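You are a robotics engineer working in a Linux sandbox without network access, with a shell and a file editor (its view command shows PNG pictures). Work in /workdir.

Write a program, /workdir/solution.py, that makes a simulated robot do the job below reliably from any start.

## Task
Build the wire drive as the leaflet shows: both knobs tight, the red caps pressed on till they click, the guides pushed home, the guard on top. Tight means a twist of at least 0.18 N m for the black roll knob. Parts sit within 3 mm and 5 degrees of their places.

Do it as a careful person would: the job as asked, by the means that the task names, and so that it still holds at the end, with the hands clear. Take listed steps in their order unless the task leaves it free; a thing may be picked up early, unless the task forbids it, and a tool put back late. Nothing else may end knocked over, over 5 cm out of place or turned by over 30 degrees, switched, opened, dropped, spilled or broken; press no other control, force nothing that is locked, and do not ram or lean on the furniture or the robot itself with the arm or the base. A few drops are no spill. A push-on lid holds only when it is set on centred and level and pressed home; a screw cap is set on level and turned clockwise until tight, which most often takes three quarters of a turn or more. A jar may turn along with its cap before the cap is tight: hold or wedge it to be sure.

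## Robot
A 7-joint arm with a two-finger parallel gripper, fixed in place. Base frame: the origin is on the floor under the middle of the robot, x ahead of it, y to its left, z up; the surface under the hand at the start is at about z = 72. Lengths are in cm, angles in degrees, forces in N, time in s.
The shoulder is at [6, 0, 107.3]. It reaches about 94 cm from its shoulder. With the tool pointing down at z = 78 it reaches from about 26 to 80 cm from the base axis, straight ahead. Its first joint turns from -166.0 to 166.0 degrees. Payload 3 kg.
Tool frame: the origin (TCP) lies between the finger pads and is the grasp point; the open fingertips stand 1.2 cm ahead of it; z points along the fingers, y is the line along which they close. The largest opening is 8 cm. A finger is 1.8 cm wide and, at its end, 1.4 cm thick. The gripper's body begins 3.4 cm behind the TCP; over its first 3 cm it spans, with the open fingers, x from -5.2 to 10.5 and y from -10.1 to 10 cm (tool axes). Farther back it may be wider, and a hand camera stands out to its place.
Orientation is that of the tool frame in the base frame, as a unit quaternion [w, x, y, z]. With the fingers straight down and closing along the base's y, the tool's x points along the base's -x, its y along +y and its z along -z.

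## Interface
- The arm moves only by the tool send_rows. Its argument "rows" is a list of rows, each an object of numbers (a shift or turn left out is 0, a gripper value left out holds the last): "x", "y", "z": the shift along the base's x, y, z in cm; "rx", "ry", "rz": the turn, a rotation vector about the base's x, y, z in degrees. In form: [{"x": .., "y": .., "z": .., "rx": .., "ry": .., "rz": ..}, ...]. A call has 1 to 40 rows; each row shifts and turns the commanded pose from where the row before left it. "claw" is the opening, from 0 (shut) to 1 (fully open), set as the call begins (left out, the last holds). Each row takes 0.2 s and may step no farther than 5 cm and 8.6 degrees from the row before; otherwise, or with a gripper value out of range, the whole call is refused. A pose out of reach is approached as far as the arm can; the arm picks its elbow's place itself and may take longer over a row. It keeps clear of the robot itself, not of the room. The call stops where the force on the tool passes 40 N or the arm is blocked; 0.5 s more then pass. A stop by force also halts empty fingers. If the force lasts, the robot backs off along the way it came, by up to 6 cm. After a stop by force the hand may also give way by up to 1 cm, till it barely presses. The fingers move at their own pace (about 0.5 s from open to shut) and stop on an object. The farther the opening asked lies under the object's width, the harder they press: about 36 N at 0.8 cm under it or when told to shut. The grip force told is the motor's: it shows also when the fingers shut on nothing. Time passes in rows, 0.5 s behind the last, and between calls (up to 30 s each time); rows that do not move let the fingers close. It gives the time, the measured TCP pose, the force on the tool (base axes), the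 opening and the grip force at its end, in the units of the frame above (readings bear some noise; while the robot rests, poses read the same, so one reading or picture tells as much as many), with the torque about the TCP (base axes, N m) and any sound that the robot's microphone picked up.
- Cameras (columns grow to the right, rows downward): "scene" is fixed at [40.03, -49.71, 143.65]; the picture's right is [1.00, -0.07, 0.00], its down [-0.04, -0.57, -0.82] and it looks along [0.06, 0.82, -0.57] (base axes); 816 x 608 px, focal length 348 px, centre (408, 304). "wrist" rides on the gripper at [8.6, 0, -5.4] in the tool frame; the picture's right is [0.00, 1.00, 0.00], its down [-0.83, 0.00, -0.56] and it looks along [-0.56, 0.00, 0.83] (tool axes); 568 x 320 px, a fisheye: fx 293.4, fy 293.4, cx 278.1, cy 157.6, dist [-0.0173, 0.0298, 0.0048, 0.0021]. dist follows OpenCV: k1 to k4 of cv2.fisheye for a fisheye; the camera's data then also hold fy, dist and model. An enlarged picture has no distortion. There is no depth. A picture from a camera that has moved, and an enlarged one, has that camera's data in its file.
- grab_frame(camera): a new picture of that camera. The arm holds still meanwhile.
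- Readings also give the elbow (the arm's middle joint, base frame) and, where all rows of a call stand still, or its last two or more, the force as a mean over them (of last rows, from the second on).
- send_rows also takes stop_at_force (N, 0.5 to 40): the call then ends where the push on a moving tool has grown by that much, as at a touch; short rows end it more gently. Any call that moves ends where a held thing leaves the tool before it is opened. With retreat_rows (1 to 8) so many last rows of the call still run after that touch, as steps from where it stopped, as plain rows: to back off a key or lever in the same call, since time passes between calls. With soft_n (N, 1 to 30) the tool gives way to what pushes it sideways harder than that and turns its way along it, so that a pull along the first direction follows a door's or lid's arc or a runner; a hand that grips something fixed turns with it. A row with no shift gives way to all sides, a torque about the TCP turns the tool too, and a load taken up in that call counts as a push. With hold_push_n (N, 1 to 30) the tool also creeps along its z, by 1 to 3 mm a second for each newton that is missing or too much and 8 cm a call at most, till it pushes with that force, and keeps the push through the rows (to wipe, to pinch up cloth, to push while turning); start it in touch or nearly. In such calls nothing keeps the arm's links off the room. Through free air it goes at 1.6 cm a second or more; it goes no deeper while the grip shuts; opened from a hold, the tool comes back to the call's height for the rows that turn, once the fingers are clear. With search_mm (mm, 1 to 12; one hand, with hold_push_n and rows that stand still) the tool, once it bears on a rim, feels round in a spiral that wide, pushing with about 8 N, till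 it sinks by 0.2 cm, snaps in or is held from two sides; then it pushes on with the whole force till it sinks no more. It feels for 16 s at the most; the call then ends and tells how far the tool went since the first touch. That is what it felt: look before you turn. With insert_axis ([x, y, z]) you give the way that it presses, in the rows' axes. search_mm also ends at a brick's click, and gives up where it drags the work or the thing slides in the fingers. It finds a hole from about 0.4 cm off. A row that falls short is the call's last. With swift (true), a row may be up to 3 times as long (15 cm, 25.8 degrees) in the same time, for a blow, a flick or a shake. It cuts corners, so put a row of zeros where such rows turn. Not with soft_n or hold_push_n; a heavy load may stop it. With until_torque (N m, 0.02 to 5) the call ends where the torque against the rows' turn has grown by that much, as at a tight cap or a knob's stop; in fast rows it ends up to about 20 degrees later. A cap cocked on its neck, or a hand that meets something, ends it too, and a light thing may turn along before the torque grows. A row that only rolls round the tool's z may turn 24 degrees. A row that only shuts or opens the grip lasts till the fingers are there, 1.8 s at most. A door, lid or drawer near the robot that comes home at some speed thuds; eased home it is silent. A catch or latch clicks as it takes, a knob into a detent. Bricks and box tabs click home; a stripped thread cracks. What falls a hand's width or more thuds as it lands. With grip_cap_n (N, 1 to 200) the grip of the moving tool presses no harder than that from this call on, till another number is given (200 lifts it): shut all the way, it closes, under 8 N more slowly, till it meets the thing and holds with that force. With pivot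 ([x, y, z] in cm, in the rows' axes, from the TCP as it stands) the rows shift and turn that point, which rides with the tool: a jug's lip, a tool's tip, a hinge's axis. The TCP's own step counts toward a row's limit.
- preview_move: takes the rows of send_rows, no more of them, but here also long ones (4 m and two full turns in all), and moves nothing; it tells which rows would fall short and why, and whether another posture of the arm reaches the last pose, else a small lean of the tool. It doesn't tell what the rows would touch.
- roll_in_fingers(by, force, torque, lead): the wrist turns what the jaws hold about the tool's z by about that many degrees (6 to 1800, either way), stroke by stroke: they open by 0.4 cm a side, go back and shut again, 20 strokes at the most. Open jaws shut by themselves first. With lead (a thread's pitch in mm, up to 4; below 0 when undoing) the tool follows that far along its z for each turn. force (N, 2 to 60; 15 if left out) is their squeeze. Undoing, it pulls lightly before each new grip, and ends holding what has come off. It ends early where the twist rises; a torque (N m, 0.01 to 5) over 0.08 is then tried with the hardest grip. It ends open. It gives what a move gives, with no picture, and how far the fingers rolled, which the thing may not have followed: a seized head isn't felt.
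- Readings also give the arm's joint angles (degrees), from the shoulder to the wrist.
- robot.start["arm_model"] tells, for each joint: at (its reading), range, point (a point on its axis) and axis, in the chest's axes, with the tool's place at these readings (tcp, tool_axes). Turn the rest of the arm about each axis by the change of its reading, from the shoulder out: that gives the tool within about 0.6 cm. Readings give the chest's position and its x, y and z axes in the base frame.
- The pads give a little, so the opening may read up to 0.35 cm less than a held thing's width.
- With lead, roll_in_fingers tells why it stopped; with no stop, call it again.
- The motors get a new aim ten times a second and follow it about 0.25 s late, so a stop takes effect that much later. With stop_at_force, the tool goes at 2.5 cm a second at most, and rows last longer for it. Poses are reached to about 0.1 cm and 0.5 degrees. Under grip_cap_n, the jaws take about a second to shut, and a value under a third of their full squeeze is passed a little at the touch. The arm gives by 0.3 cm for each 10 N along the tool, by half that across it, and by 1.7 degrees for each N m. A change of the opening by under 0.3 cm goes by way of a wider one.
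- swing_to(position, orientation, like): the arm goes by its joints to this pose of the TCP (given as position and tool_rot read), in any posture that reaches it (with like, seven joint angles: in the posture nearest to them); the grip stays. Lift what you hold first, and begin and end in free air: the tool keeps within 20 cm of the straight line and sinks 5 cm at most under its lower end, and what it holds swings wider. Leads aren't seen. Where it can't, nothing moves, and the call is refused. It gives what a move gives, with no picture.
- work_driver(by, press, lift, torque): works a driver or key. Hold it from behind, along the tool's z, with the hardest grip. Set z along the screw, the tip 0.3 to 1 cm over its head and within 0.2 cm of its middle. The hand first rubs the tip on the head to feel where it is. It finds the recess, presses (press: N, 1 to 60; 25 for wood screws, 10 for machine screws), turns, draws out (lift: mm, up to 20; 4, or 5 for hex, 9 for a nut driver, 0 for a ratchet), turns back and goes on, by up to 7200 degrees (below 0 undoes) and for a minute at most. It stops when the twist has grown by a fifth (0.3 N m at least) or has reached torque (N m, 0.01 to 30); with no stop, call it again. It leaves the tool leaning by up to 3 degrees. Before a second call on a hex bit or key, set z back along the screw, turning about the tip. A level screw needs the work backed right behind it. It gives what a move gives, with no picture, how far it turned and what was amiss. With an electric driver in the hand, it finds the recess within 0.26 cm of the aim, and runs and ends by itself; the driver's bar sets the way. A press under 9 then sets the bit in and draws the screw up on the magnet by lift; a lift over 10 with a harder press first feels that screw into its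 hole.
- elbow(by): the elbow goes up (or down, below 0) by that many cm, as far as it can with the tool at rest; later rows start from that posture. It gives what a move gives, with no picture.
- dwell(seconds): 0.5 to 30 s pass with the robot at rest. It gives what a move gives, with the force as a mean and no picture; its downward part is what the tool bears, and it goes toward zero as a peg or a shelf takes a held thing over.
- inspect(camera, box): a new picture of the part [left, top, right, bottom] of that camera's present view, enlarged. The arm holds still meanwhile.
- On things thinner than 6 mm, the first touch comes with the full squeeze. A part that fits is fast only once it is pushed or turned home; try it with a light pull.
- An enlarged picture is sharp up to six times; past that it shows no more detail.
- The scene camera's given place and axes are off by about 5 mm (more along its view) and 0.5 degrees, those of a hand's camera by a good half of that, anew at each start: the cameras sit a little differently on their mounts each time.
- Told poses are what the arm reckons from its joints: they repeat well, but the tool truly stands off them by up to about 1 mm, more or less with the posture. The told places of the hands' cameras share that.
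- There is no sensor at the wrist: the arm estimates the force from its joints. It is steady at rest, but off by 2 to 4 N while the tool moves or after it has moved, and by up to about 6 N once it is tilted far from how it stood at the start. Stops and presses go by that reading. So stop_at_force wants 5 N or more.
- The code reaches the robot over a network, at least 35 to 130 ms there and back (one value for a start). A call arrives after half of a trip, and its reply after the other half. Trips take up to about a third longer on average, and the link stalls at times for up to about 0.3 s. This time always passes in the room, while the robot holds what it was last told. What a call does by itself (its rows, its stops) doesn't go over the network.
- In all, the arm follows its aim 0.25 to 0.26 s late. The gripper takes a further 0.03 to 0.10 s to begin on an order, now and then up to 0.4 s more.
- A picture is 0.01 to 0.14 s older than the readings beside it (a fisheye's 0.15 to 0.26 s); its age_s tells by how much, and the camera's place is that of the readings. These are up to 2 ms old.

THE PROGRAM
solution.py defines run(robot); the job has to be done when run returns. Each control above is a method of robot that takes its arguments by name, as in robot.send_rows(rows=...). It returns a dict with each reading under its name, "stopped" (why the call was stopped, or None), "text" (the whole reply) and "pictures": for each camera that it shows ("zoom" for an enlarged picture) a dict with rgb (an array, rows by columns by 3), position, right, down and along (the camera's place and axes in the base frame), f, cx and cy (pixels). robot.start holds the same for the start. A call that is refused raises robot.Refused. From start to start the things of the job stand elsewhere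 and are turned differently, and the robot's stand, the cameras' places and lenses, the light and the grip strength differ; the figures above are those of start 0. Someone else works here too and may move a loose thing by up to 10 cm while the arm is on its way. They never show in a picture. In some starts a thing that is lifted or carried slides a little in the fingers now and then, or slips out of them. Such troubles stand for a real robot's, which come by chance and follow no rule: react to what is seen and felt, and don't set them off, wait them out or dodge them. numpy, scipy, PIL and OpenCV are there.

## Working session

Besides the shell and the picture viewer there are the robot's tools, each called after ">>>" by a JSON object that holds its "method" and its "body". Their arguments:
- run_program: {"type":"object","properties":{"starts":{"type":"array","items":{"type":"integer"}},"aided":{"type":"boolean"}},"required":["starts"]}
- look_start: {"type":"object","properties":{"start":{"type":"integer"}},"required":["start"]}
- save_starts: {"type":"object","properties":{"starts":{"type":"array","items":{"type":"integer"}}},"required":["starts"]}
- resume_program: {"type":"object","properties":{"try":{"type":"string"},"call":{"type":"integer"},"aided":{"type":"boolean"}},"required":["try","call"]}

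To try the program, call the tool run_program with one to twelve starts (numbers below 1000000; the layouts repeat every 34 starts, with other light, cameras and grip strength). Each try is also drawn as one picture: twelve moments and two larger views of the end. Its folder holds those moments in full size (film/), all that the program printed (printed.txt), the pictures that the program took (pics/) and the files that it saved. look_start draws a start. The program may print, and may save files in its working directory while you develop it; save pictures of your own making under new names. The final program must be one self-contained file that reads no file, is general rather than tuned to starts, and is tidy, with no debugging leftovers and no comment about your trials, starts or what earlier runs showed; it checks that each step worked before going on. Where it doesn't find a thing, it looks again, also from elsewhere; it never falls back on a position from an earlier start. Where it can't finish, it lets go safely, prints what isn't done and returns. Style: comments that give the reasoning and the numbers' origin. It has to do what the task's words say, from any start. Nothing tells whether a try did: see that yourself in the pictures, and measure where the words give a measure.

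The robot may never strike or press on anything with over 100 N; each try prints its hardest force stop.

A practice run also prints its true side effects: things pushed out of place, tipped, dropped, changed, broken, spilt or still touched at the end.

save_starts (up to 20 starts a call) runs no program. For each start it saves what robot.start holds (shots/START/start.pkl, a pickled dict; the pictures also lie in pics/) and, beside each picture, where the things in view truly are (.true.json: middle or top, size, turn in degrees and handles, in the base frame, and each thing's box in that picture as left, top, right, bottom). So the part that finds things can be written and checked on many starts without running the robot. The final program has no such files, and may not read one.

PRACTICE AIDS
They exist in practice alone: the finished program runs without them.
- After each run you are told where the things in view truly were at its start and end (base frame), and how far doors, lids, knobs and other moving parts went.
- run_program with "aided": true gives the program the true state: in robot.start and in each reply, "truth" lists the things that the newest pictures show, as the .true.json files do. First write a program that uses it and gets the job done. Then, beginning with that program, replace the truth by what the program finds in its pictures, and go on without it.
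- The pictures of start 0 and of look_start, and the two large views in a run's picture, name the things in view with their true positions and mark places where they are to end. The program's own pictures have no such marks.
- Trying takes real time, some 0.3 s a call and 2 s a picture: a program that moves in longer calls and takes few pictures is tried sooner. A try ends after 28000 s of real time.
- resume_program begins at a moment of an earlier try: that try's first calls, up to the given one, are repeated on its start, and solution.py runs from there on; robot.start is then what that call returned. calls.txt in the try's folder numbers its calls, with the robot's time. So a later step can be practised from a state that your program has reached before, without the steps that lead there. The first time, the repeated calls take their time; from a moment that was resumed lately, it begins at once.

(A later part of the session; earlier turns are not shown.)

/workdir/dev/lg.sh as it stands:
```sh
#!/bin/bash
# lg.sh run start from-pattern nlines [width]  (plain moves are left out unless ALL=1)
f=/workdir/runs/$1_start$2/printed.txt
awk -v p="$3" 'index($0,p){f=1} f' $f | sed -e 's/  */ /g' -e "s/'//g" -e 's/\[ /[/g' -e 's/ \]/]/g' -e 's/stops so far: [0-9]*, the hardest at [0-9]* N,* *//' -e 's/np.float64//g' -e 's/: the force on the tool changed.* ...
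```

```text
                                                                                                                                                                                                                                                                                                                                                                                                                                                                                                                                                                                                                                                                                                                                                                                                                                                                                                                                                                                                                                                                                                                                                                                                                                                                                                                                                                                                                                                                                                                                                                                                                                                                                                                                                                                                                                                                                                                                                                                                                                                                                                                                                                                                                                                                                                                                                                                                                                                                                   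                                                               
END 14 done; [(11, 'the hand cannot get at it')]

start 199: the program ran to its end; ended at 844 s after 638 calls; force stops 0; side effects: none; picture: runs/026_start199/film.png
truly, at the start (base frame, cm): wire drive housing middle [19.0, 58.5, 78.1], turned 0.0 degrees; brass thrust washer middle [-7.1, 42.5, 74.2], turned 2.0 degrees; blue drive roll middle [-8.0, 51.8, 74.0], turned -172.0 degrees; black pressure roll middle [14.5, 43.1, 72.6], turned -45.0 degrees; brass thrust washer middle [1.3, 42.8, 74.2], turned 2.0 degrees; blue drive roll middle [6.8, 53.7, 73.2], turned 81.0 degrees; black pressure roll middle [42.5, 42.9, 73.8], turned -6.0 degrees; white inlet guide middle [-7.5, 62.6, 73.9], turned 92.0 degrees; brass outlet guide middle [41.4, 51.6, 73.9], turned -90.0 degrees; brass guide block middle [22.7, 46.3, 73.9], turned 44.0 degrees; amber guard middle [41.5, 62.5, 75.2], turned 0.0 degrees; black roll knob middle [-9.7, 74.2, 73.4], turned -37.0 degrees; red axle cap middle [16.0, 72.2, 72.7], turned 177.0 degrees; black roll knob middle [-5.0, 58.6, 74.6], turned 130.0 degrees; red axle cap middle [30.2, 55.6, 72.7], turned 114.0 degrees; guard board middle [41.5, 55.5, 73.1], turned 0.0 degrees
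truly, at the end (base frame, cm): wire drive housing middle [19.0, 58.4, 78.1], turned -1.0 degrees; blue drive roll middle [15.5, 53.5, 79.2], turned -119.0 degrees; black pressure roll middle [15.6, 57.5, 79.2], turned -66.0 degrees; blue drive roll middle [22.3, 53.4, 79.2], turned 119.0 degrees; black pressure roll middle [22.4, 57.4, 79.2], turned 22.0 degrees; white inlet guide middle [11.6, 55.6, 79.2], turned 104.0 degrees; brass outlet guide middle [26.2, 55.4, 79.2], turned -108.0 degrees; brass guide block middle [19.0, 55.5, 79.1], turned 0.0 degrees; amber guard middle [18.9, 55.5, 84.4], turned -1.0 degrees; black roll knob middle [22.3, 53.4, 81.2], turned -64.0 degrees; red axle cap middle [22.4, 57.4, 80.5], turned -98.0 degrees; black roll knob middle [15.5, 53.5, 81.2], turned 130.0 degrees; red axle cap middle [15.6, 57.6, 80.5], turned -138.0 degrees; roll board middle [-3.3, 52.7, 73.3], turned 2.0 degrees; guard board middle [41.5, 55.5, 73.1], turned 0.0 degrees; wire drive leaflet middle [17.4, 89.5, 85.3], turned 7.0 degrees
                                                                                                                                                                                                                                                                                                                                                                                                                                                                                                                                                                                                                                                                                                                                                                                                                                                                                                                                                                                                                                                                                                                                                                                                                                                                                                                                                                                   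                                                                                                                                                                                                                                                                                                                                                                                                                                                                                                                                                                                                                                                                                                                                                                                                                                                                                                                                                                                                                                                                                                                                                                                                
END 14 done; []

start 200: the program ran to its end; ended at 918 s after 672 calls; force stops 0; side effects: none; picture: runs/026_start200/film.png
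truly, at the start (base frame, cm): wire drive housing middle [55.0, 42.3, 78.1], turned -42.0 degrees; brass thrust washer middle [26.7, 51.8, 74.2], turned -45.0 degrees; blue drive roll middle [19.9, 50.1, 72.6], turned -134.0 degrees; black pressure roll middle [57.8, 8.7, 72.6], turned -141.0 degrees; brass thrust washer middle [32.7, 45.8, 74.2], turned -45.0 degrees; blue drive roll middle [44.8, 23.8, 72.6], turned -7.0 degrees; black pressure roll middle [42.9, 34.6, 72.6], turned 160.0 degrees; white inlet guide middle [41.2, 65.7, 73.9], turned 45.0 degrees; brass outlet guide middle [63.8, 20.9, 73.9], turned -136.0 degrees; brass guide block middle [26.6, 44.3, 73.9], turned -63.0 degrees; amber guard middle [71.8, 28.3, 75.2], turned -46.0 degrees; black roll knob middle [42.6, 73.7, 73.4], turned -176.0 degrees; red axle cap middle [69.7, 44.7, 72.7], turned 69.0 degrees; black roll knob middle [40.7, 28.1, 73.4], turned 3.0 degrees; red axle cap middle [60.1, 25.6, 73.9], turned -129.0 degrees; roll board middle [36.8, 55.9, 73.3], turned -45.0 degrees
truly, at the end (base frame, cm): wire drive housing middle [54.8, 42.1, 78.1], turned -43.0 degrees; blue drive roll middle [53.9, 36.2, 79.2], turned -163.0 degrees; black pressure roll middle [51.7, 43.8, 79.2], turned -125.0 degrees; blue drive roll middle [48.9, 40.8, 79.2], turned -104.0 degrees; black pressure roll middle [56.7, 39.1, 79.2], turned 152.0 degrees; white inlet guide middle [47.5, 45.0, 79.2], turned 62.0 degrees; brass outlet guide middle [58.1, 35.0, 79.2], turned -152.0 degrees; brass guide block middle [52.8, 40.0, 79.1], turned -43.0 degrees; amber guard middle [52.8, 40.0, 84.4], turned -43.0 degrees; black roll knob middle [53.9, 36.2, 81.2], turned -126.0 degrees; red axle cap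 middle [56.7, 39.1, 80.5], turned -118.0 degrees; black roll knob middle [48.9, 40.8, 81.2], turned 35.0 degrees; red axle cap middle [51.7, 43.8, 80.5], turned -170.0 degrees; guard board middle [66.7, 23.4, 73.1], turned -46.0 degrees; roll board middle [36.8, 55.9, 73.3], turned -45.0 degrees; wire drive leaflet middle [73.0, 63.4, 85.3], turned -39.0 degrees
                                                                                                                                                                                                                                                                                                                                                                                                                                                                                                                                                                                                                                                                                                                                                                                                                                                                                                                                                                                                                                                                                                                                                                                                                                                                                                                                                                                                                                                                                                                                                                                                                                                                                                                                                                                                                                                                                                                                                                                                                                                                                                                  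                                                                                                                                                                                                                                                                                                                                                                                        
END 14 done; [(7, 'it has tipped in the fingers'), (11, 'it has tipped in the fingers')]

start 201: the program ran to its end; ended at 952 s after 703 calls; force stops 0; side effects: none; picture: runs/026_start201/film.png
truly, at the start (base frame, cm): wire drive housing middle [40.7, 56.2, 78.1], turned -45.0 degrees; brass thrust washer middle [12.6, 65.9, 74.2], turned -45.0 degrees; blue drive roll middle [33.4, 66.2, 73.2], turned 137.0 degrees; black pressure roll middle [29.6, 47.4, 72.6], turned -134.0 degrees; brass thrust washer middle [18.5, 60.0, 74.2], turned -45.0 degrees; blue drive roll middle [26.1, 70.6, 73.8], turned -15.0 degrees; black pressure roll middle [39.0, 31.3, 72.6], turned -135.0 degrees; white inlet guide middle [27.0, 79.8, 73.9], turned 45.0 degrees; brass outlet guide middle [51.6, 35.5, 73.9], turned -135.0 degrees; brass guide block middle [10.2, 61.0, 73.9], turned 136.0 degrees; amber guard middle [59.4, 43.1, 75.2], turned -45.0 degrees; black roll knob middle [14.7, 54.4, 73.4], turned 17.0 degrees; red axle cap middle [52.7, 52.4, 72.7], turned 61.0 degrees; black roll knob middle [25.5, 51.9, 73.4], turned 1.0 degrees; red axle cap middle [53.2, 28.2, 73.9], turned 0.0 degrees
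truly, at the end (base frame, cm): wire drive housing middle [40.6, 56.1, 78.1], turned -46.0 degrees; blue drive roll middle [39.4, 50.3, 79.2], turned -166.0 degrees; black pressure roll middle [42.3, 53.1, 79.2], turned -155.0 degrees; blue drive roll middle [34.6, 55.1, 79.2], turned -46.0 degrees; black pressure roll middle [37.6, 57.9, 79.2], turned 42.0 degrees; white inlet guide middle [33.4, 59.3, 79.2], turned -162.0 degrees; brass outlet guide middle [43.6, 48.9, 79.2], turned 170.0 degrees; brass guide block middle [38.5, 54.1, 79.1], turned 134.0 degrees; amber guard middle [38.5, 54.0, 84.4], turned -46.0 degrees; black roll knob middle [39.4, 50.3, 81.2], turned 25.0 degrees; red axle cap middle [42.3, 53.1, 80.5], turned 94.0 degrees; black roll knob middle [34.7, 55.1, 81.2], turned 85.0 degrees; red axle cap middle [37.6, 58.0, 80.5], turned -125.0 degrees; guard board middle [54.5, 38.2, 73.1], turned -45.0 degrees; roll board middle [22.6, 70.0, 73.3], turned -45.0 degrees; wire drive leaflet middle [65.6, 71.6, 85.3], turned -46.0 degrees
                                                                                                                                                                                                                                                                                                                                                                                                                                                                                                                                                                                                                                                                                                                                                                                                                                                                                                                                                                                                                                                                                                                                                                                                                                                                                                                                                                           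                                                                                                                                                                                                                                                                                                                                                                                                                                                                                                                                                                                                                                                                                                                                                                                                                                                                                                                                                                                                                                                                                                                                          
END 14 done; [(4, 'the fingers met something'), (7, 'it is no longer there')]

start 202: the program ran to its end; ended at 1097 s after 796 calls; force stops 0; side effects: none; picture: runs/026_start202/film.png
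truly, at the start (base frame, cm): wire drive housing middle [61.6, 36.5, 78.1], turned -45.0 degrees; brass thrust washer middle [36.5, 48.3, 74.2], turned -53.0 degrees; blue drive roll middle [48.7, 54.5, 73.8], turned 37.0 degrees; black pressure roll middle [56.8, 19.7, 72.6], turned 102.0 degrees; brass thrust washer middle [41.6, 41.6, 74.2], turned -53.0 degrees; blue drive roll middle [35.4, 33.5, 72.6], turned 34.0 degrees; black pressure roll middle [78.2, 13.6, 73.8], turned -67.0 degrees; white inlet guide middle [52.7, 60.2, 73.9], turned 37.0 degrees; brass outlet guide middle [73.1, 19.1, 73.9], turned -140.0 degrees; brass guide block middle [68.9, 45.6, 73.9], turned 144.0 degrees; amber guard middle [81.6, 26.0, 75.2], turned -50.0 degrees; black roll knob middle [54.4, 25.5, 73.4], turned -135.0 degrees; red axle cap middle [40.7, 27.6, 72.7], turned 167.0 degrees; black roll knob middle [43.5, 64.6, 73.3], turned 39.0 degrees; red axle cap middle [69.4, -0.8, 72.7], turned 119.0 degrees; guard board middle [76.2, 21.5, 73.1], turned -50.0 degrees
truly, at the end (base frame, cm): wire drive housing middle [61.4, 36.4, 78.1], turned -46.0 degrees; blue drive roll middle [55.5, 35.5, 79.2], turned 14.0 degrees; black pressure roll middle [63.2, 33.4, 79.2], turned 112.0 degrees; blue drive roll middle [60.2, 30.6, 79.2], turned 74.0 degrees; black pressure roll middle [58.4, 38.3, 79.2], turned 13.0 degrees; white inlet guide middle [54.3, 39.7, 79.2], turned 70.0 degrees; brass outlet guide middle [64.4, 29.2, 79.2], turned -151.0 degrees; brass guide block middle [59.3, 34.4, 79.1], turned 134.0 degrees; amber guard middle [59.4, 34.4, 84.4], turned -46.0 degrees; black roll knob middle [55.5, 35.5, 81.2], turned -68.0 degrees; red axle cap middle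 [63.2, 33.4, 80.7], turned 130.0 degrees; black roll knob middle [60.2, 30.6, 81.2], turned 33.0 degrees; red axle cap middle [58.4, 38.3, 80.5], turned 81.0 degrees; roll board middle [47.0, 51.1, 73.3], turned -53.0 degrees; guard board middle [76.2, 21.5, 73.1], turned -50.0 degrees; wire drive leaflet middle [79.8, 57.9, 85.3], turned -39.0 degrees
                                                                                                                                                                                                                                                                                                                                                                                                                                                                                                                                                                                                                                                                                                                                                                                                                                                                                                                                                                                                                                                                                                                                                                                                                                                                                                                                                                                                                                                                                                                                                                                                                                                                                                                                                                                                                                                                                                                                                                                                                                                                                                                            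                                                                                                                                                                                                                                                                           
END 14 done; [(1, 'it has tipped in the fingers'), (2, 'it slipped in the fingers'), (2, 'the hand cannot get at it'), (2, 'the hand cannot get at it'), (13, 'it slipped in the fingers')]

start 203: the program ran to its end; ended at 889 s after 598 calls; force stops 0; side effects: none; picture: runs/026_start203/film.png
truly, at the start (base frame, cm): wire drive housing middle [45.8, 24.4, 78.1], turned -40.0 degrees; brass thrust washer middle [19.6, 38.5, 74.2], turned -47.0 degrees; blue drive roll middle [33.0, 35.2, 73.8], turned -61.0 degrees; black pressure roll middle [43.2, 3.2, 72.6], turned 149.0 degrees; brass thrust washer middle [25.4, 32.4, 74.2], turned -47.0 degrees; blue drive roll middle [42.1, 51.5, 73.2], turned -14.0 degrees; black pressure roll middle [40.6, 10.6, 72.6], turned -50.0 degrees; white inlet guide middle [34.5, 52.0, 73.9], turned 43.0 degrees; brass outlet guide middle [57.2, 6.0, 73.9], turned -134.0 degrees; brass guide block middle [13.9, 36.4, 73.9], turned 158.0 degrees; amber guard middle [64.9, 13.8, 75.2], turned -44.0 degrees; black roll knob middle [25.6, 21.1, 73.4], turned -159.0 degrees; red axle cap middle [73.3, 16.1, 72.7], turned 57.0 degrees; black roll knob middle [27.9, 44.0, 74.6], turned 2.0 degrees; red axle cap middle [52.2, 0.4, 73.9], turned 75.0 degrees; roll board middle [29.8, 42.3, 73.3], turned -47.0 degrees
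truly, at the end (base frame, cm): wire drive housing middle [45.6, 24.4, 78.1], turned -41.0 degrees; blue drive roll middle [39.8, 22.9, 79.2], turned -41.0 degrees; black pressure roll middle [42.5, 26.0, 79.2], turned 141.0 degrees; blue drive roll middle [44.9, 18.4, 79.2], turned 139.0 degrees; black pressure roll middle [47.6, 21.5, 79.2], turned -71.0 degrees; white inlet guide middle [34.5, 52.0, 73.9], turned 43.0 degrees; brass outlet guide middle [57.2, 6.0, 73.9], turned -134.0 degrees; brass guide block middle [43.7, 22.2, 79.1], turned 139.0 degrees; amber guard middle [64.9, 13.8, 75.2], turned -44.0 degrees; black roll knob middle [39.8, 22.9, 81.2], turned -88.0 degrees; red axle cap middle [73.3, 16.1, 72.7], turned 57.0 degrees; black roll knob middle [44.9, 18.4, 81.2], turned 24.0 degrees; red axle cap middle [42.5, 26.0, 80.5], turned 83.0 degrees; guard board middle [60.0, 8.7, 73.1], turned -44.0 degrees; blue work t-shirt middle [79.5, -4.2, 76.8], its own corners (two of the hem, then the upper outer ends) [[72.3, 1.9, 72.8], [81.6, -3.6, 72.6], [64.7, -7.6, 73.6], [78.8, 4.9, 72.5]], the middle of its top edge [85.0, -14.3, 72.9], 12% lying open; grey laundry tray middle [78.5, -6.4, 75.0], turned -135.0 degrees
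                                                                                                                                                                                                                                                                                                                                                                                                                                                                                                                                                                                                                                                                                                                                                                                                                                                                                                                                                                                                                                                                                                                                                                                                                                                                                                                                                                                                                                                                                                                                                                                                                                                                                                                                                                                                                                                                                                                                                                                                                                                                                                                                                                                                                                                                                                                                                                    
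END 10 done; [(3, 'it slipped in the fingers'), (10, 'the hand cannot get at it'), (10, 'the hand cannot get at it'), (10, 'the hand cannot get at it'), (10, 'the hand cannot get at it'), (10, 'the hand cannot get at it')]

start 174: the program ran to its end; ended at 960 s after 668 calls; force stops 0; side effects: none; picture: runs/026_start174/film.png
truly, at the start (base frame, cm): wire drive housing middle [22.7, 54.6, 78.1], turned -2.0 degrees; brass thrust washer middle [-4.2, 41.5, 74.2], turned -3.0 degrees; blue drive roll middle [8.4, 65.9, 73.3], turned -85.0 degrees; black pressure roll middle [28.9, 38.8, 72.6], turned 15.0 degrees; brass thrust washer middle [4.2, 41.1, 74.2], turned -3.0 degrees; blue drive roll middle [13.2, 38.3, 72.6], turned 113.0 degrees; black pressure roll middle [53.6, 36.3, 73.5], turned -131.0 degrees; white inlet guide middle [-2.8, 61.6, 73.9], turned 87.0 degrees; brass outlet guide middle [46.4, 46.6, 73.9], turned -90.0 degrees; brass guide block middle [35.0, 58.7, 73.9], turned 44.0 degrees; amber guard middle [46.5, 57.5, 75.2], turned 0.0 degrees; black roll knob middle [0.5, 55.9, 74.6], turned 53.0 degrees; red axle cap middle [45.9, 41.9, 73.9], turned -158.0 degrees; black roll knob middle [8.5, 59.8, 74.6], turned -17.0 degrees; red axle cap middle [47.8, 35.7, 72.7], turned -128.0 degrees; roll board middle [0.6, 51.3, 73.3], turned -3.0 degrees
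truly, at the end (base frame, cm): wire drive housing middle [22.6, 54.5, 78.1], turned -3.0 degrees; brass thrust washer middle [25.7, 49.4, 78.4], turned 23.0 degrees; blue drive roll middle [25.7, 49.4, 79.2], turned 57.0 degrees; black pressure roll middle [19.1, 53.8, 79.2], turned -2.0 degrees; blue drive roll middle [18.9, 49.7, 79.2], turned 177.0 degrees; black pressure roll middle [1.7, 55.5, 75.2], turned -86.0 degrees; white inlet guide middle [-2.8, 61.6, 73.9], turned 87.0 degrees; brass outlet guide middle [44.9, 47.6, 74.0], turned -93.0 degrees; brass guide block middle [22.4, 51.6, 79.1], turned -3.0 degrees; amber guard middle [45.7, 58.5, 75.2], turned -3.0 degrees; black roll knob middle [18.9, 49.7, 81.2], turned 64.0 degrees; red axle cap middle [44.3, 43.0, 73.9], turned -161.0 degrees; black roll knob middle [25.7, 49.4, 81.2], turned 26.0 degrees; red axle cap middle [47.8, 35.7, 72.7], turned -128.0 degrees; folded blue t-shirt middle [-26.8, 52.7, 74.9], turned 1.0 degrees; roll board middle [0.6, 51.3, 73.3], turned -3.0 degrees
                                                                                                                                                                                                                                                                                                                                                                                                                                                                                                                                                                                                                                                                                                                                                                                                                                                                                                                                                                                                                                                                                                                                                                                                                                                                                                                                                                             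                                                                                                                                                                                                                                                                                                                                                                                                                                                                                                                                                                                                                                                                                                                                                                                                                                                                                                                                                                                                                                         
END 8 done; [(8, 'the fingers missed it'), (8, 'it was not found'), (8, 'the hand did not get there'), (8, 'the hand did not get there'), (8, 'the hand did not get there')]

start 178: the program ran to its end; ended at 1047 s after 715 calls; force stops 0; side effects: none; picture: runs/026_start178/film.png
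truly, at the start (base frame, cm): wire drive housing middle [25.3, 54.6, 78.1], turned 0.0 degrees; brass thrust washer middle [-2.7, 40.5, 74.2], turned 0.0 degrees; blue drive roll middle [-6.6, 53.3, 73.8], turned -57.0 degrees; black pressure roll middle [34.5, 36.0, 72.6], turned -170.0 degrees; brass thrust washer middle [5.7, 40.5, 74.2], turned 0.0 degrees; blue drive roll middle [5.6, 57.1, 73.8], turned -177.0 degrees; black pressure roll middle [39.1, 46.4, 73.8], turned -49.0 degrees; white inlet guide middle [-2.3, 60.6, 73.9], turned 90.0 degrees; brass outlet guide middle [46.4, 46.6, 73.9], turned -90.0 degrees; brass guide block middle [12.1, 36.6, 73.9], turned 178.0 degrees; amber guard middle [46.5, 57.5, 75.2], turned 0.0 degrees; black roll knob middle [0.0, 56.4, 74.6], turned -76.0 degrees; red axle cap middle [55.5, 35.3, 72.9], turned 20.0 degrees; black roll knob middle [12.5, 62.9, 73.4], turned -5.0 degrees; red axle cap middle [46.7, 32.9, 72.7], turned -84.0 degrees; roll board middle [1.5, 50.5, 73.3], turned 0.0 degrees
truly, at the end (base frame, cm): wire drive housing middle [25.3, 54.5, 78.1], turned -1.0 degrees; blue drive roll middle [28.5, 49.5, 79.2], turned -2.0 degrees; black pressure roll middle [28.6, 53.6, 79.2], turned -160.0 degrees; blue drive roll middle [21.7, 49.7, 79.2], turned -122.0 degrees; black pressure roll middle [21.8, 53.7, 79.2], turned -73.0 degrees; white inlet guide middle [17.9, 51.8, 79.2], turned 129.0 degrees; brass outlet guide middle [32.5, 51.5, 79.2], turned -107.0 degrees; brass guide block middle [25.2, 51.6, 79.1], turned 179.0 degrees; amber guard middle [25.2, 51.6, 84.4], turned -1.0 degrees; black roll knob middle [28.5, 49.5, 81.2], turned -81.0 degrees; red axle cap middle [28.6, 53.6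, 80.5], turned 64.0 degrees; black roll knob middle [21.7, 49.7, 81.2], turned 45.0 degrees; red axle cap middle [21.8, 53.7, 80.5], turned -84.0 degrees; guard board middle [46.5, 50.5, 73.1], turned 0.0 degrees; roll board middle [1.5, 50.5, 73.3], turned 0.0 degrees; wire drive leaflet middle [36.9, 80.1, 85.3], turned 6.0 degrees
                                                                                                                                                                                                                                                                                                                                                                                                                                                                                                                                                                                                                                                                                                                                                                                                                                                                                                                                                                                                                                                                                                                                                                                                                                                                                                                                                                                                                                                                                                                                                                                                                                                                                                                                                                                                                                                                                                                                                                                                                                                                                                                                               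                                                                                                                                                                                   
END 14 done; [(7, 'it slipped in the fingers'), (9, 'the fingers met something'), (10, 'the fingers met something'), (10, 'the fingers met something'), (10, 'the fingers met something'), (10, 'the fingers met something'), (11, 'the hand cannot get at it')]
```

```bash
cd /workdir
ALL=1 dev/lg.sh 026 174 "=== 8" 60 230
```

```text
[759.3] === 8 black pressure roll 
[762.4] found #82 1.8s [(redcap, 0.82, [47.77, 35.79, 72.63], 0), (blaroll, 0.68, [53.6, 36.43, 73.5], 30)]
[762.4] plan 8.85 [53.595 36.212 74.708] yaw 65 lean 35 [0.453 -0.24 1.12] askew 5 2.7s
[776.1] SETBACK the fingers missed it
[776.1] === 8 black pressure roll 
[783.1] found #84 2.0s [(redcap, 0.67, [47.75, 35.79, 72.64], 0)]
[786.9] found #85 3.9s [(redcap, 0.75, [44.2, 43.09, 73.84], 0), (redcap, 0.69, [47.74, 35.81, 72.64], 0), (braguide, 0.68, [44.81, 47.51, 73.95], 90), (blaroll, 0.41, [52.12, 36.59, 74.69], 30)]
[792.7] found #86 1.9s [(redcap, 0.65, [47.76, 35.81, 72.63], 0)]
[796.4] found #87 4.1s [(redcap, 0.73, [47.78, 35.82, 72.64], 0), (redcap, 0.72, [44.26, 43.08, 73.84], 0), (braguide, 0.68, [44.92, 47.53, 73.95], 90), (blaroll, 0.41, [51.69, 35.83, 74.66], 30), (blaroll, 0.37, [61.05, 69.45, 72
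[802.2] found #88 1.6s [(redcap, 0.68, [47.76, 35.8, 72.63], 0)]
[805.5] found #89 3.8s [(braguide, 0.72, [44.92, 47.51, 73.95], 90), (redcap, 0.7, [44.25, 43.05, 73.84], 0), (redcap, 0.68, [47.81, 35.79, 72.64], 0), (blaroll, 0.39, [51.94, 35.96, 74.63], 30), (blaroll, 0.35, [60.02, 27.73, 73.
[811.0] found #90 1.8s [(redcap, 0.7, [47.78, 35.82, 72.63], 0)]
[815.7] found #91 2.5s [(redcap, 0.38, [67.42, 72.65, 72.98], 82)]
[821.1] found #92 3.0s []
[838.5] shape GUARD a=0.84 [45.531 58.649 75.051] [0.2 -0.8 176.9] 3.0 s
[838.5] found #93 8.8s [(whiguide, 0.82, [-2.83, 61.65, 73.95], 90), (whiguide, 0.59, [23.52, 46.04, 78.95], 90), (braguide, 0.55, [-8.85, 73.81, 72.75], 90), (whiguide, 0.54, [15.35, 46.61, 78.95], 90), (whiguide, 0.46, [19.32, 4
[838.5] found #94 10.2s [(whiguide, 0.81, [-2.83, 61.59, 73.95], 90), (whiguide, 0.58, [13.99, 49.12, 78.95], 90), (whiguide, 0.57, [14.26, 53.46, 78.95], 90), (whiguide, 0.48, [16.34, 55.06, 78.95], 90), (whiguide, 0.44, [21.46, 
[838.5] found #95 13.2s [(whiguide, 0.56, [23.74, 59.28, 78.95], 90), (whiguide, 0.49, [29.94, 74.18, 72.75], 90), (whiguide, 0.47, [18.59, 56.68, 78.95], 90), (braguide, 0.45, [-8.5, 73.71, 72.75], 90), (whiguide, 0.42, [30.24, 5
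[838.5] found #96 7.6s [(redcap, 0.79, [47.64, 35.79, 72.64], 0), (redcap, 0.76, [44.09, 43.05, 73.84], 0), (braguide, 0.71, [44.59, 47.48, 73.95], 90), (whiguide, 0.56, [28.66, 45.84, 78.95], 90), (redcap, 0.54, [46.74, 35.83, 74
[838.5] found #97 6.2s [(redcap, 0.8, [47.82, 35.83, 73.84], 0), (braguide, 0.68, [44.79, 47.49, 73.95], 90), (redcap, 0.65, [44.17, 43.07, 73.84], 0), (blaroll, 0.48, [53.14, 36.69, 73.77], 0)]
[838.5] found #98 9.7s [(redcap, 0.81, [47.71, 35.88, 72.64], 0), (redcap, 0.73, [44.18, 43.15, 73.84], 0), (braguide, 0.68, [44.79, 48.1, 73.95], 90), (whiguide, 0.54, [51.52, 53.54, 73.95], 90), (whiguide, 0.46, [31.48, 74.13, 7
[838.5] survey 61 s white [185. 179. 172.] [(blaroll, 0.48, [53.1, 36.7, 73.8]), (blaroll, 0.31, [61.1, 66.6, 73.5]), (redcap, 0.81, [47.7, 35.9, 72.6]), (redcap, 0.76, [44.1, 43.1, 73.8]), (redcap, 0.32, [62.4, 79.2, 72.9]), (whi
[838.5] SETBACK it was not found
[838.5] === 8 black pressure roll 
[874.5] found #99 1.8s [(redcap, 0.75, [47.72, 35.74, 72.63], 0), (blaroll, 0.45, [53.52, 36.51, 73.52], 32)]
[874.5] plan 41.57 [53.284 36.572 74.717] yaw -214 lean 40 [-0.522 0.236 1.074] askew 65 2.2s
[892.0] hold #101 a=0.26 open 3.97 [-0.569 0.236 1.117] axis [0.906 -0. -0.423] spin 53.8
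[892.0] grip 24.9
[899.6] n=6 {stop_at_force: 8} -> [1. 57.26 76.21] err [0.011 0.024 0.757] F [0.9 0.7 -1.2] op 3.97 | [stopped in row 6
[903.1] put down [1.5 57. 73.746]
[903.1] === 8 black pressure roll 
[906.5] found #102 0.4s [(whiguide, 0.41, [-3.06, 61.54, 73.95], 90)]
[908.6] found #103 1.9s [(whiguide, 0.75, [-2.8, 61.51, 73.94], 90), (braguide, 0.42, [-12.7, 71.7, 72.75], 90)]
[914.9] found #104 1.7s []
[919.2] found #105 0.5s []
[921.4] found #106 3.8s [(redcap, 0.78, [44.2, 43.08, 73.84], 0), (braguide, 0.68, [44.69, 47.5, 73.95], 90), (whiguide, 0.39, [30.37, 46.88, 78.95], 90)]
[929.5] n=16 {claw: 1.0} -> [-8.52 35.64 86.] err [7.718 7.538 2.191] F [1. 2.4 -0.4] op 7.97 | ["out of reach, approached as far as the arm can: row 13 (row 13: the arm would meet the robots body; short by "]
[929.5] SETBACK the hand did not get there
[929.5] === 8 black pressure roll 
[935.3] shape DRIVE a=0.77 [22.273 51.54 78.158] [0.1 0.1 -2.8] 3.8 s
[945.1] n=14 {claw: 1.0} -> [-12. 31.55 85.09] err [3.473 2.001 1.281] F [0. 2.8 -0.9] op 7.97 | ["out of reach, approached as far as the arm can: row 13 (row 13: the arm would meet the robots body; short by "]
[945.1] SETBACK the hand did not get there
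[945.1] === 8 black pressure roll 
[952.5] shape DRIVE a=0.77 [22.4 51.587 78.189] [-0.1 -0.1 -2.7] 4.0 s
[960.2] n=12 {claw: 1.0} -> [-13.36 30.43 86.11] err [4.394 2.944 2.301] F [-0.6 2.9 -0.6] op 7.97 | ["out of reach, approached as far as the arm can: row 10 (row 10: the arm would meet the robots body; short by "]
[960.2] SETBACK the hand did not get there
[960.2] CRASH Traceback (most recent call last):
 File "solution.py", line 2317, in run
 else: _run(robot)
 ~~~~^^^^^^^
 File "solution.py", line 2198, in run
 if not builder.build(seat):
 ~~~~~~~~~~~~~^^^^^^
 File "solution.py", line 2170, in build
 self.attempt(seat)
 ~~~~~~~~~~~~^^^^^^
 File "solution.py", line 2297, in _attempt
 if sum(n==len(b.bench.done) for n,_ in SETBACKS)>=MAXSET: raise KeyError("too many setbacks")
 ^^^^^^^^^^^^^^^^^^^^^^^^^^^^^^^^^^^
KeyError: too many setbacks
```

```bash
cd /workdir; cat dev/grid.py; d=runs/026_start174; python3 dev/grid.py v/g.jpg 4 450 $d/m082.jpg $d/m083.jpg $d/m084.jpg $d/m085.jpg $d/m100.jpg $d/m101.jpg $d/m102.jpg $d/m103.jpg; cat src/35_find.py
```

```text
import sys,cv2,numpy as np
out,nc,sz=sys.argv[1],int(sys.argv[2]),int(sys.argv[3])
ims=[]
for n in sys.argv[4:]:
    im=cv2.imread(n); f=sz/im.shape[1]
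    im=cv2.resize(im,None,fx=f,fy=f,interpolation=cv2.INTER_AREA if f<1 else cv2.INTER_CUBIC)
    cv2.putText(im,n.split('/')[-1][:-4],(4,16),0,.5,(0,0,255),1); ims.append(im)
h=max(i.shape[0] for i in ims); w=max(i.shape[1] for i in ims)
ims=[cv2.copyMakeBorder(i,0,h-i.shape[0],0,w-i.shape[1],0) for i in ims]
while len(ims)%nc: ims.append(np.zeros_like(ims[0]))
cv2.imwrite(out,np.vstack([np.hstack(ims[i:i+nc]) for i in range(0,len(ims),nc)]))


# ---------------------------------------------------------------------------
# Finding parts
# ---------------------------------------------------------------------------

@dataclass(eq=False)
class Part:
    kind: Kind
    pose: Pose
    score: float = 1.0

    @property
    def solid(self):
        return self.kind.shape.solid.placed(self.pose)


def matched(old, new, kind):
    """The new pose of a part, with its end and spin as near the old ones as its symmetry allows."""
    axis = new.axis * (np.sign(new.axis @ old.axis) if kind.reversible else 1)
    pose = Pose(new.p, shortest_turn(old.axis, axis) @ old.R)
    return spun(pose, wrap(heading(new.R[:, 0] @ pose.R), kind.period)) if kind.period >= 60 else pose


def disc(radius):
    return cv2.getStructuringElement(cv2.MORPH_ELLIPSE, (2 * max(1, int(radius)) + 1,) * 2)


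def tones(view, white):
    """Brightness, redness and yellowness, all relative to the table's colour. Measured:
    wood 0.6, 0.2, 0.3; brass 0.6, 0.2, 0.8; blue 0.5, -0.5, -0.6; red 0.5, 1.0, 0.1; black 0.3, 0, 0."""
    colour = (cv2.GaussianBlur(view.rgb, (0, 0), 0.8).astype(np.float32) + 2) / np.float32(white)
    red, green, blue = np.moveaxis(colour, -1, 0)
    return colour.mean(-1), np.log(red / green), np.log(green / blue)


def ramp(values, zero, one):
    return np.clip((values - zero) / (one - zero), 0, 1)


def colour_map(view, colour, white):
    """How well each pixel has the colour, from 0 to 1. The limits are wide, as the parts mirror their surroundings."""
    bright, red, yellow = tones(view, white)
    if colour == "brass":       # the amber guard is redder
        return ramp(yellow, 0.3, 0.65) * ramp(red - 0.2 * yellow, 0.32, 0.22) * ramp(bright, 0.12, 0.25)
    if colour == "blue":
        return ramp(yellow, -0.2, -0.5) * ramp(red, -0.1, -0.35)
    if colour == "red":
        return ramp(red, 0.35, 0.75) * ramp(yellow, 0.6, 0.35)
    if colour == "table":
        return ramp(bright, 0.5, 0.65) * ramp(abs(red), 0.2, 0.12) * ramp(abs(yellow), 0.25, 0.15)
    # White and black parts are small grey things brighter or darker than their surroundings.
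    grey = ramp(abs(red), 0.22, 0.12) * ramp(abs(yellow), 0.3, 0.15)
    width, operation = (2.2, cv2.MORPH_OPEN) if colour == "white" else (5.0, cv2.MORPH_CLOSE)
    side = int(width * view.scale(view.on_plane(view.centre, BOARD_TOP)))
    ratio = bright / cv2.morphologyEx(bright, operation, np.ones((side, side), np.uint8))
    if colour == "white":
        return grey * ramp(ratio, 1.0, 1.2) * ramp(bright, 0.6, 0.85)
    return grey * ramp(ratio, 0.95, 0.3) * ramp(bright, 0.07, 0.13)        # the housing's foot is blacker still


def seeds(colours, scale):
    """Pixels in the middle of part-sized patches of a colour map, the strongest and widest first."""
    found = []
    for least in (0.65, 0.42):
        mask = cv2.morphologyEx((colours > least).astype(np.uint8), cv2.MORPH_OPEN, disc(0.1 * scale))
        for contour in cv2.findContours(mask, cv2.RETR_CCOMP, cv2.CHAIN_APPROX_SIMPLE)[0]:
            if cv2.contourArea(contour) < 4 * scale ** 2:       # fills the bores
                cv2.fillPoly(mask, [contour], 1)
        depth = cv2.distanceTransform(np.pad(mask, 1), cv2.DIST_L2, 5)[1:-1, 1:-1]
        while depth.max() > 0.3 * scale:
            _, width, _, pixel = cv2.minMaxLoc(depth)
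            if width < 2.8 * scale and all(np.hypot(*(pixel - other)) > 0.7 * scale for other in found):
                found.append(np.array(pixel, float))
            cv2.circle(depth, pixel, int(1.5 * width + 0.8 * scale), 0, -1)
    return found


def silhouette(view, solid):
    mask = np.zeros(view.size[::-1], np.uint8)
    for _, wire in solid.pieces:
        cv2.fillConvexPoly(mask, cv2.convexHull(np.clip(view.pixels(wire), -9999, 9999).round().astype(np.int32)), 1)
    return mask


def lies(kind):
    """The ways in which a part may lie, as (tilt from upright, rotation)."""
    def all_round(tilt, step, spin=0, period=360):
        return [(tilt, turn(EZ * yaw) @ turn(EY * tilt) @ turn(EZ * spin)) for yaw in range(0, period, step)]

    if kind is BLOCK:
        return all_round(0, 15, 0, 180) + all_round(90, 12, 0, 180) + all_round(90, 12, 90, 180)
    if kind in GUIDES:
        return all_round(90, 10)
    flat = all_round(0, 20 if kind is DRIVE_ROLL else 360, 0, 60)
    if kind.reversible:
        return flat + all_round(14, 45) + all_round(28, 30)
    return flat + all_round(180, 360) + all_round(85, 15) + all_round(22, 45) + all_round(158, 45)


def flattened(kind, pose):
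    """The pose in which the part lies flat on an end or on its side, if there is one within 9 degrees."""
    for axis in (EZ, -EZ, unit(pose.axis * [1, 1, 0])):
        R = shortest_turn(pose.axis, axis) @ pose.R
        if kind is BLOCK and abs(axis[2]) < 0.5:
            face = R[:, np.argmax(abs(R[2]))]
            R = shortest_turn(face, EZ * np.sign(face[2])) @ R
        if np.linalg.norm(turn_vector(R @ pose.R.T)) < 9:
            return Pose(pose.p, R)
    return None


class Finder:
    """Finds loose parts in one view, given the fixed things that they can rest on, and others that only hide them."""

    def __init__(self, view, white, furniture, screens):
        self.view, self.white, self.furniture, self.screens = view, white, furniture, furniture + screens

    def colours(self, name, settled=Solid()):
        """The colour's map, without the hand and the parts of that colour that have their place."""
        taken = cv2.dilate(silhouette(self.view, self.view.hand + settled), disc(6))
        return np.float32(colour_map(self.view, name, self.white) * (1 - taken))

    def ground(self, pixel):
        """The point of the furniture that the pixel shows."""
        ray = np.linspace(self.view.on_plane(pixel, PLATE_TOP + 0.3), self.view.on_plane(pixel, TABLE), 40)
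        return ray[np.argmax(self.furniture.distance(ray) < 0.1)]

    def set_on(self, kind, pose, height):
        """Slides the pose along its ray till the part's lowest point is at that height."""
        lowest = (kind.shape.solid.wire @ pose.R[2]).min()
        return Pose(self.view.on_plane(self.view.pixels(pose.p), height - lowest), pose.R)

    def guesses(self, kind, seed, ground, colours):
        """For each way of lying, the best place near the seed and its rating."""
        ticks = np.arange(-1.5, 1.51, 0.12)
        shifts = grid(ticks, ticks, [0])
        shifts = shifts[np.linalg.norm(shifts, axis=1) < 1.55]
        spots = 0.7 * kind.outline[::len(kind.outline) // 16]
        for _, R in lies(kind):
            pose = self.set_on(kind, Pose(self.view.on_plane(seed, ground), R), ground)
            coloured = sample(colours, self.view.pixels(pose(spots) + shifts[:, None])).mean(1)
            likely = coloured > 0.7 * coloured.max()
            if likely.any():
                rating = rate_shifts(kind.shape, pose, self.view, shifts[likely], 0.06) * (1 + coloured[likely])
                yield rating.max(), kind, pose.shifted(shifts[likely][rating.argmax()])

    def settle(self, kind, guess):
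        """Fitted poses with their merits: a free one, and those in which it leans or lies on a known level.
        The level gives the distance far better than the part's size does. Odd poses are the rarer ones."""
        view, screens = self.view, self.screens.near(np.linspace(guess.p + EZ * 2, self.view.eye, 30), 3)
        spins = np.arange(0, kind.period, 15) if 0 < kind.period < 180 else [0]
        free, agreement = max((fit(kind.shape, spun(guess, spin), [view], [0.4, 0.4, 0.5, 10, 10, 10],
                                   [0.2, 0.15, 0.1, 0.06, 0.04], screens) for spin in spins), key=lambda f: f[1])
        yield free, 0.8 * agreement
        flat, leaning = flattened(kind, free), []
        if flat is None:
            flat = flattened(kind, Pose(guess.p, shortest_turn(free.axis, guess.axis) @ free.R))
            leaning = [(free, 3, 0.9)]
        for pose, play, merit in leaning + [(flat, 0.3, 1.0)] * (flat is not None):
            for height in (TABLE, BOARD_TOP, BOARD_TOP + 0.8, PLATE_TOP):
                rest = self.set_on(kind, pose, height)
                if abs(rest.p[2] - pose.p[2]) < 1.5 and self.rests(kind, rest):
                    rest, agreement = fit(kind.shape, rest, [view], [0.2, 0.2, 0.03, play, play, 5],
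                                          [0.15, 0.1, 0.06, 0.04], screens)
                    yield rest, merit * agreement

    def rests(self, kind, pose):
        """Whether it touches the furniture there, neither afloat nor sunk in."""
        wire = kind.shape.solid.wire
        return abs(self.furniture.distance(pose(np.vstack([wire, wire * [1, 1, 0]]))).min()) < 0.45

    def judge(self, kind, pose, agreement, colours):
        """Scores a pose by its edges and by the colour being inside it rather than around it."""
        shape = kind.shape.solid if kind.patch is None else Solid([(None, kind.patch)])
        inner = silhouette(self.view, Solid((None, pose(wire)) for _, wire in shape.pieces))
        around = cv2.dilate(inner, disc(0.35 * self.view.scale(pose.p))) > inner
        points = pose(0.7 * kind.outline)
        shown = self.view.shows(points + EZ * 0.6, self.screens)
        if shown.mean() < 0.75 or not around.any():
            return 0.0
        contrast = ramp(np.median(colours[inner > 0]) - colours[around].mean(), 0, 0.3 if kind.colour == "black" else 0.7)
        return agreement * np.sqrt(contrast * shown.mean()) * (1.0 if self.rests(kind, pose) else 0.8)

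    def which_end(self, cap):
        """A cap looks much the same from both ends, but for its dark bore. Seen from the side, it may be either way."""
        toward = cap.axis @ unit(self.view.eye - cap.p)
        rings = [cap(ring(r, 0.65 * np.sign(toward), 12)[:, :3]) for r in (0.2, 0.65)]
        middle, rim = sample(self.view.smooth, self.view.pixels(np.array(rings))).mean((1, 2))
        return cap if abs(toward) < 0.2 or (middle < 0.9 * rim) == (toward < 0) else cap * Pose(R=turn(EX * 180))

    def fitted(self, kind, guess, colours):
        for pose, merit in self.settle(kind, self.which_end(guess) if kind is CAP else guess):
            if kind is not CAP or self.which_end(pose) is pose:
                yield Part(kind, pose, self.judge(kind, pose, merit, colours))

    def identify(self, seed, ground, kinds, colours):
        """The ways in which the best guesses at a seed fit."""
        guesses = sorted((g for kind in kinds for g in self.guesses(kind, seed, ground, colours)), key=lambda g: -g[0])
        tried = []
        for rating, kind, pose in guesses:
            if rating < 0.8 * guesses[0][0] or len(tried) == 6:
                break
            if not any(kind is other and angle_between(pose.axis, axis) < 18 for other, axis in tried):
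                tried.append((kind, pose.axis))
                yield from self.fitted(kind, pose, colours)

    def track(self, part, colours):
        """The ways in which a known part fits near the place where it was."""
        ticks = np.arange(-0.8, 0.81, 0.08)
        shifts = grid(ticks, ticks, [0])
        rating = rate_shifts(part.kind.shape, part.pose, self.view, shifts, 0.06, self.screens)
        return self.fitted(part.kind, part.pose.shifted(shifts[rating.argmax()]), colours) if rating.any() else []

    def parts(self, kinds, maps, known, wanted):
        """The parts of those kinds, from their colours' maps, whose places are `wanted`; the surest first."""
        scale = self.view.scale(self.view.on_plane(self.view.centre, BOARD_TOP))
        parts = []
        for name, colours in maps.items():
            for part in known:
                if part.kind.colour == name and wanted(part.pose.p) and self.view.shows(part.pose.p[None])[0]:
                    parts += self.track(part, colours)
            for seed in seeds(colours, scale):
                point = self.ground(seed)
                explained = any(part.score > 0.65 and silhouette(self.view, part.solid)[int(seed[1]), int(seed[0])]
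                                for part in parts)
                hidden = self.screens.hides(self.view.on_plane(seed[None], point[2] + 2.5), self.view.eye, -0.3)[0]
                if wanted(point) and not explained and not hidden:
                    parts += self.identify(seed, point[2], [kind for kind in kinds if kind.colour == name], colours)
        kept = []
        for part in sorted(parts, key=lambda part: -part.score):
            if part.score > 0.35 and all(other.solid.distance(part.pose.p)[0] > 0.8 for other in kept):
                kept.append(part)
        return kept
```

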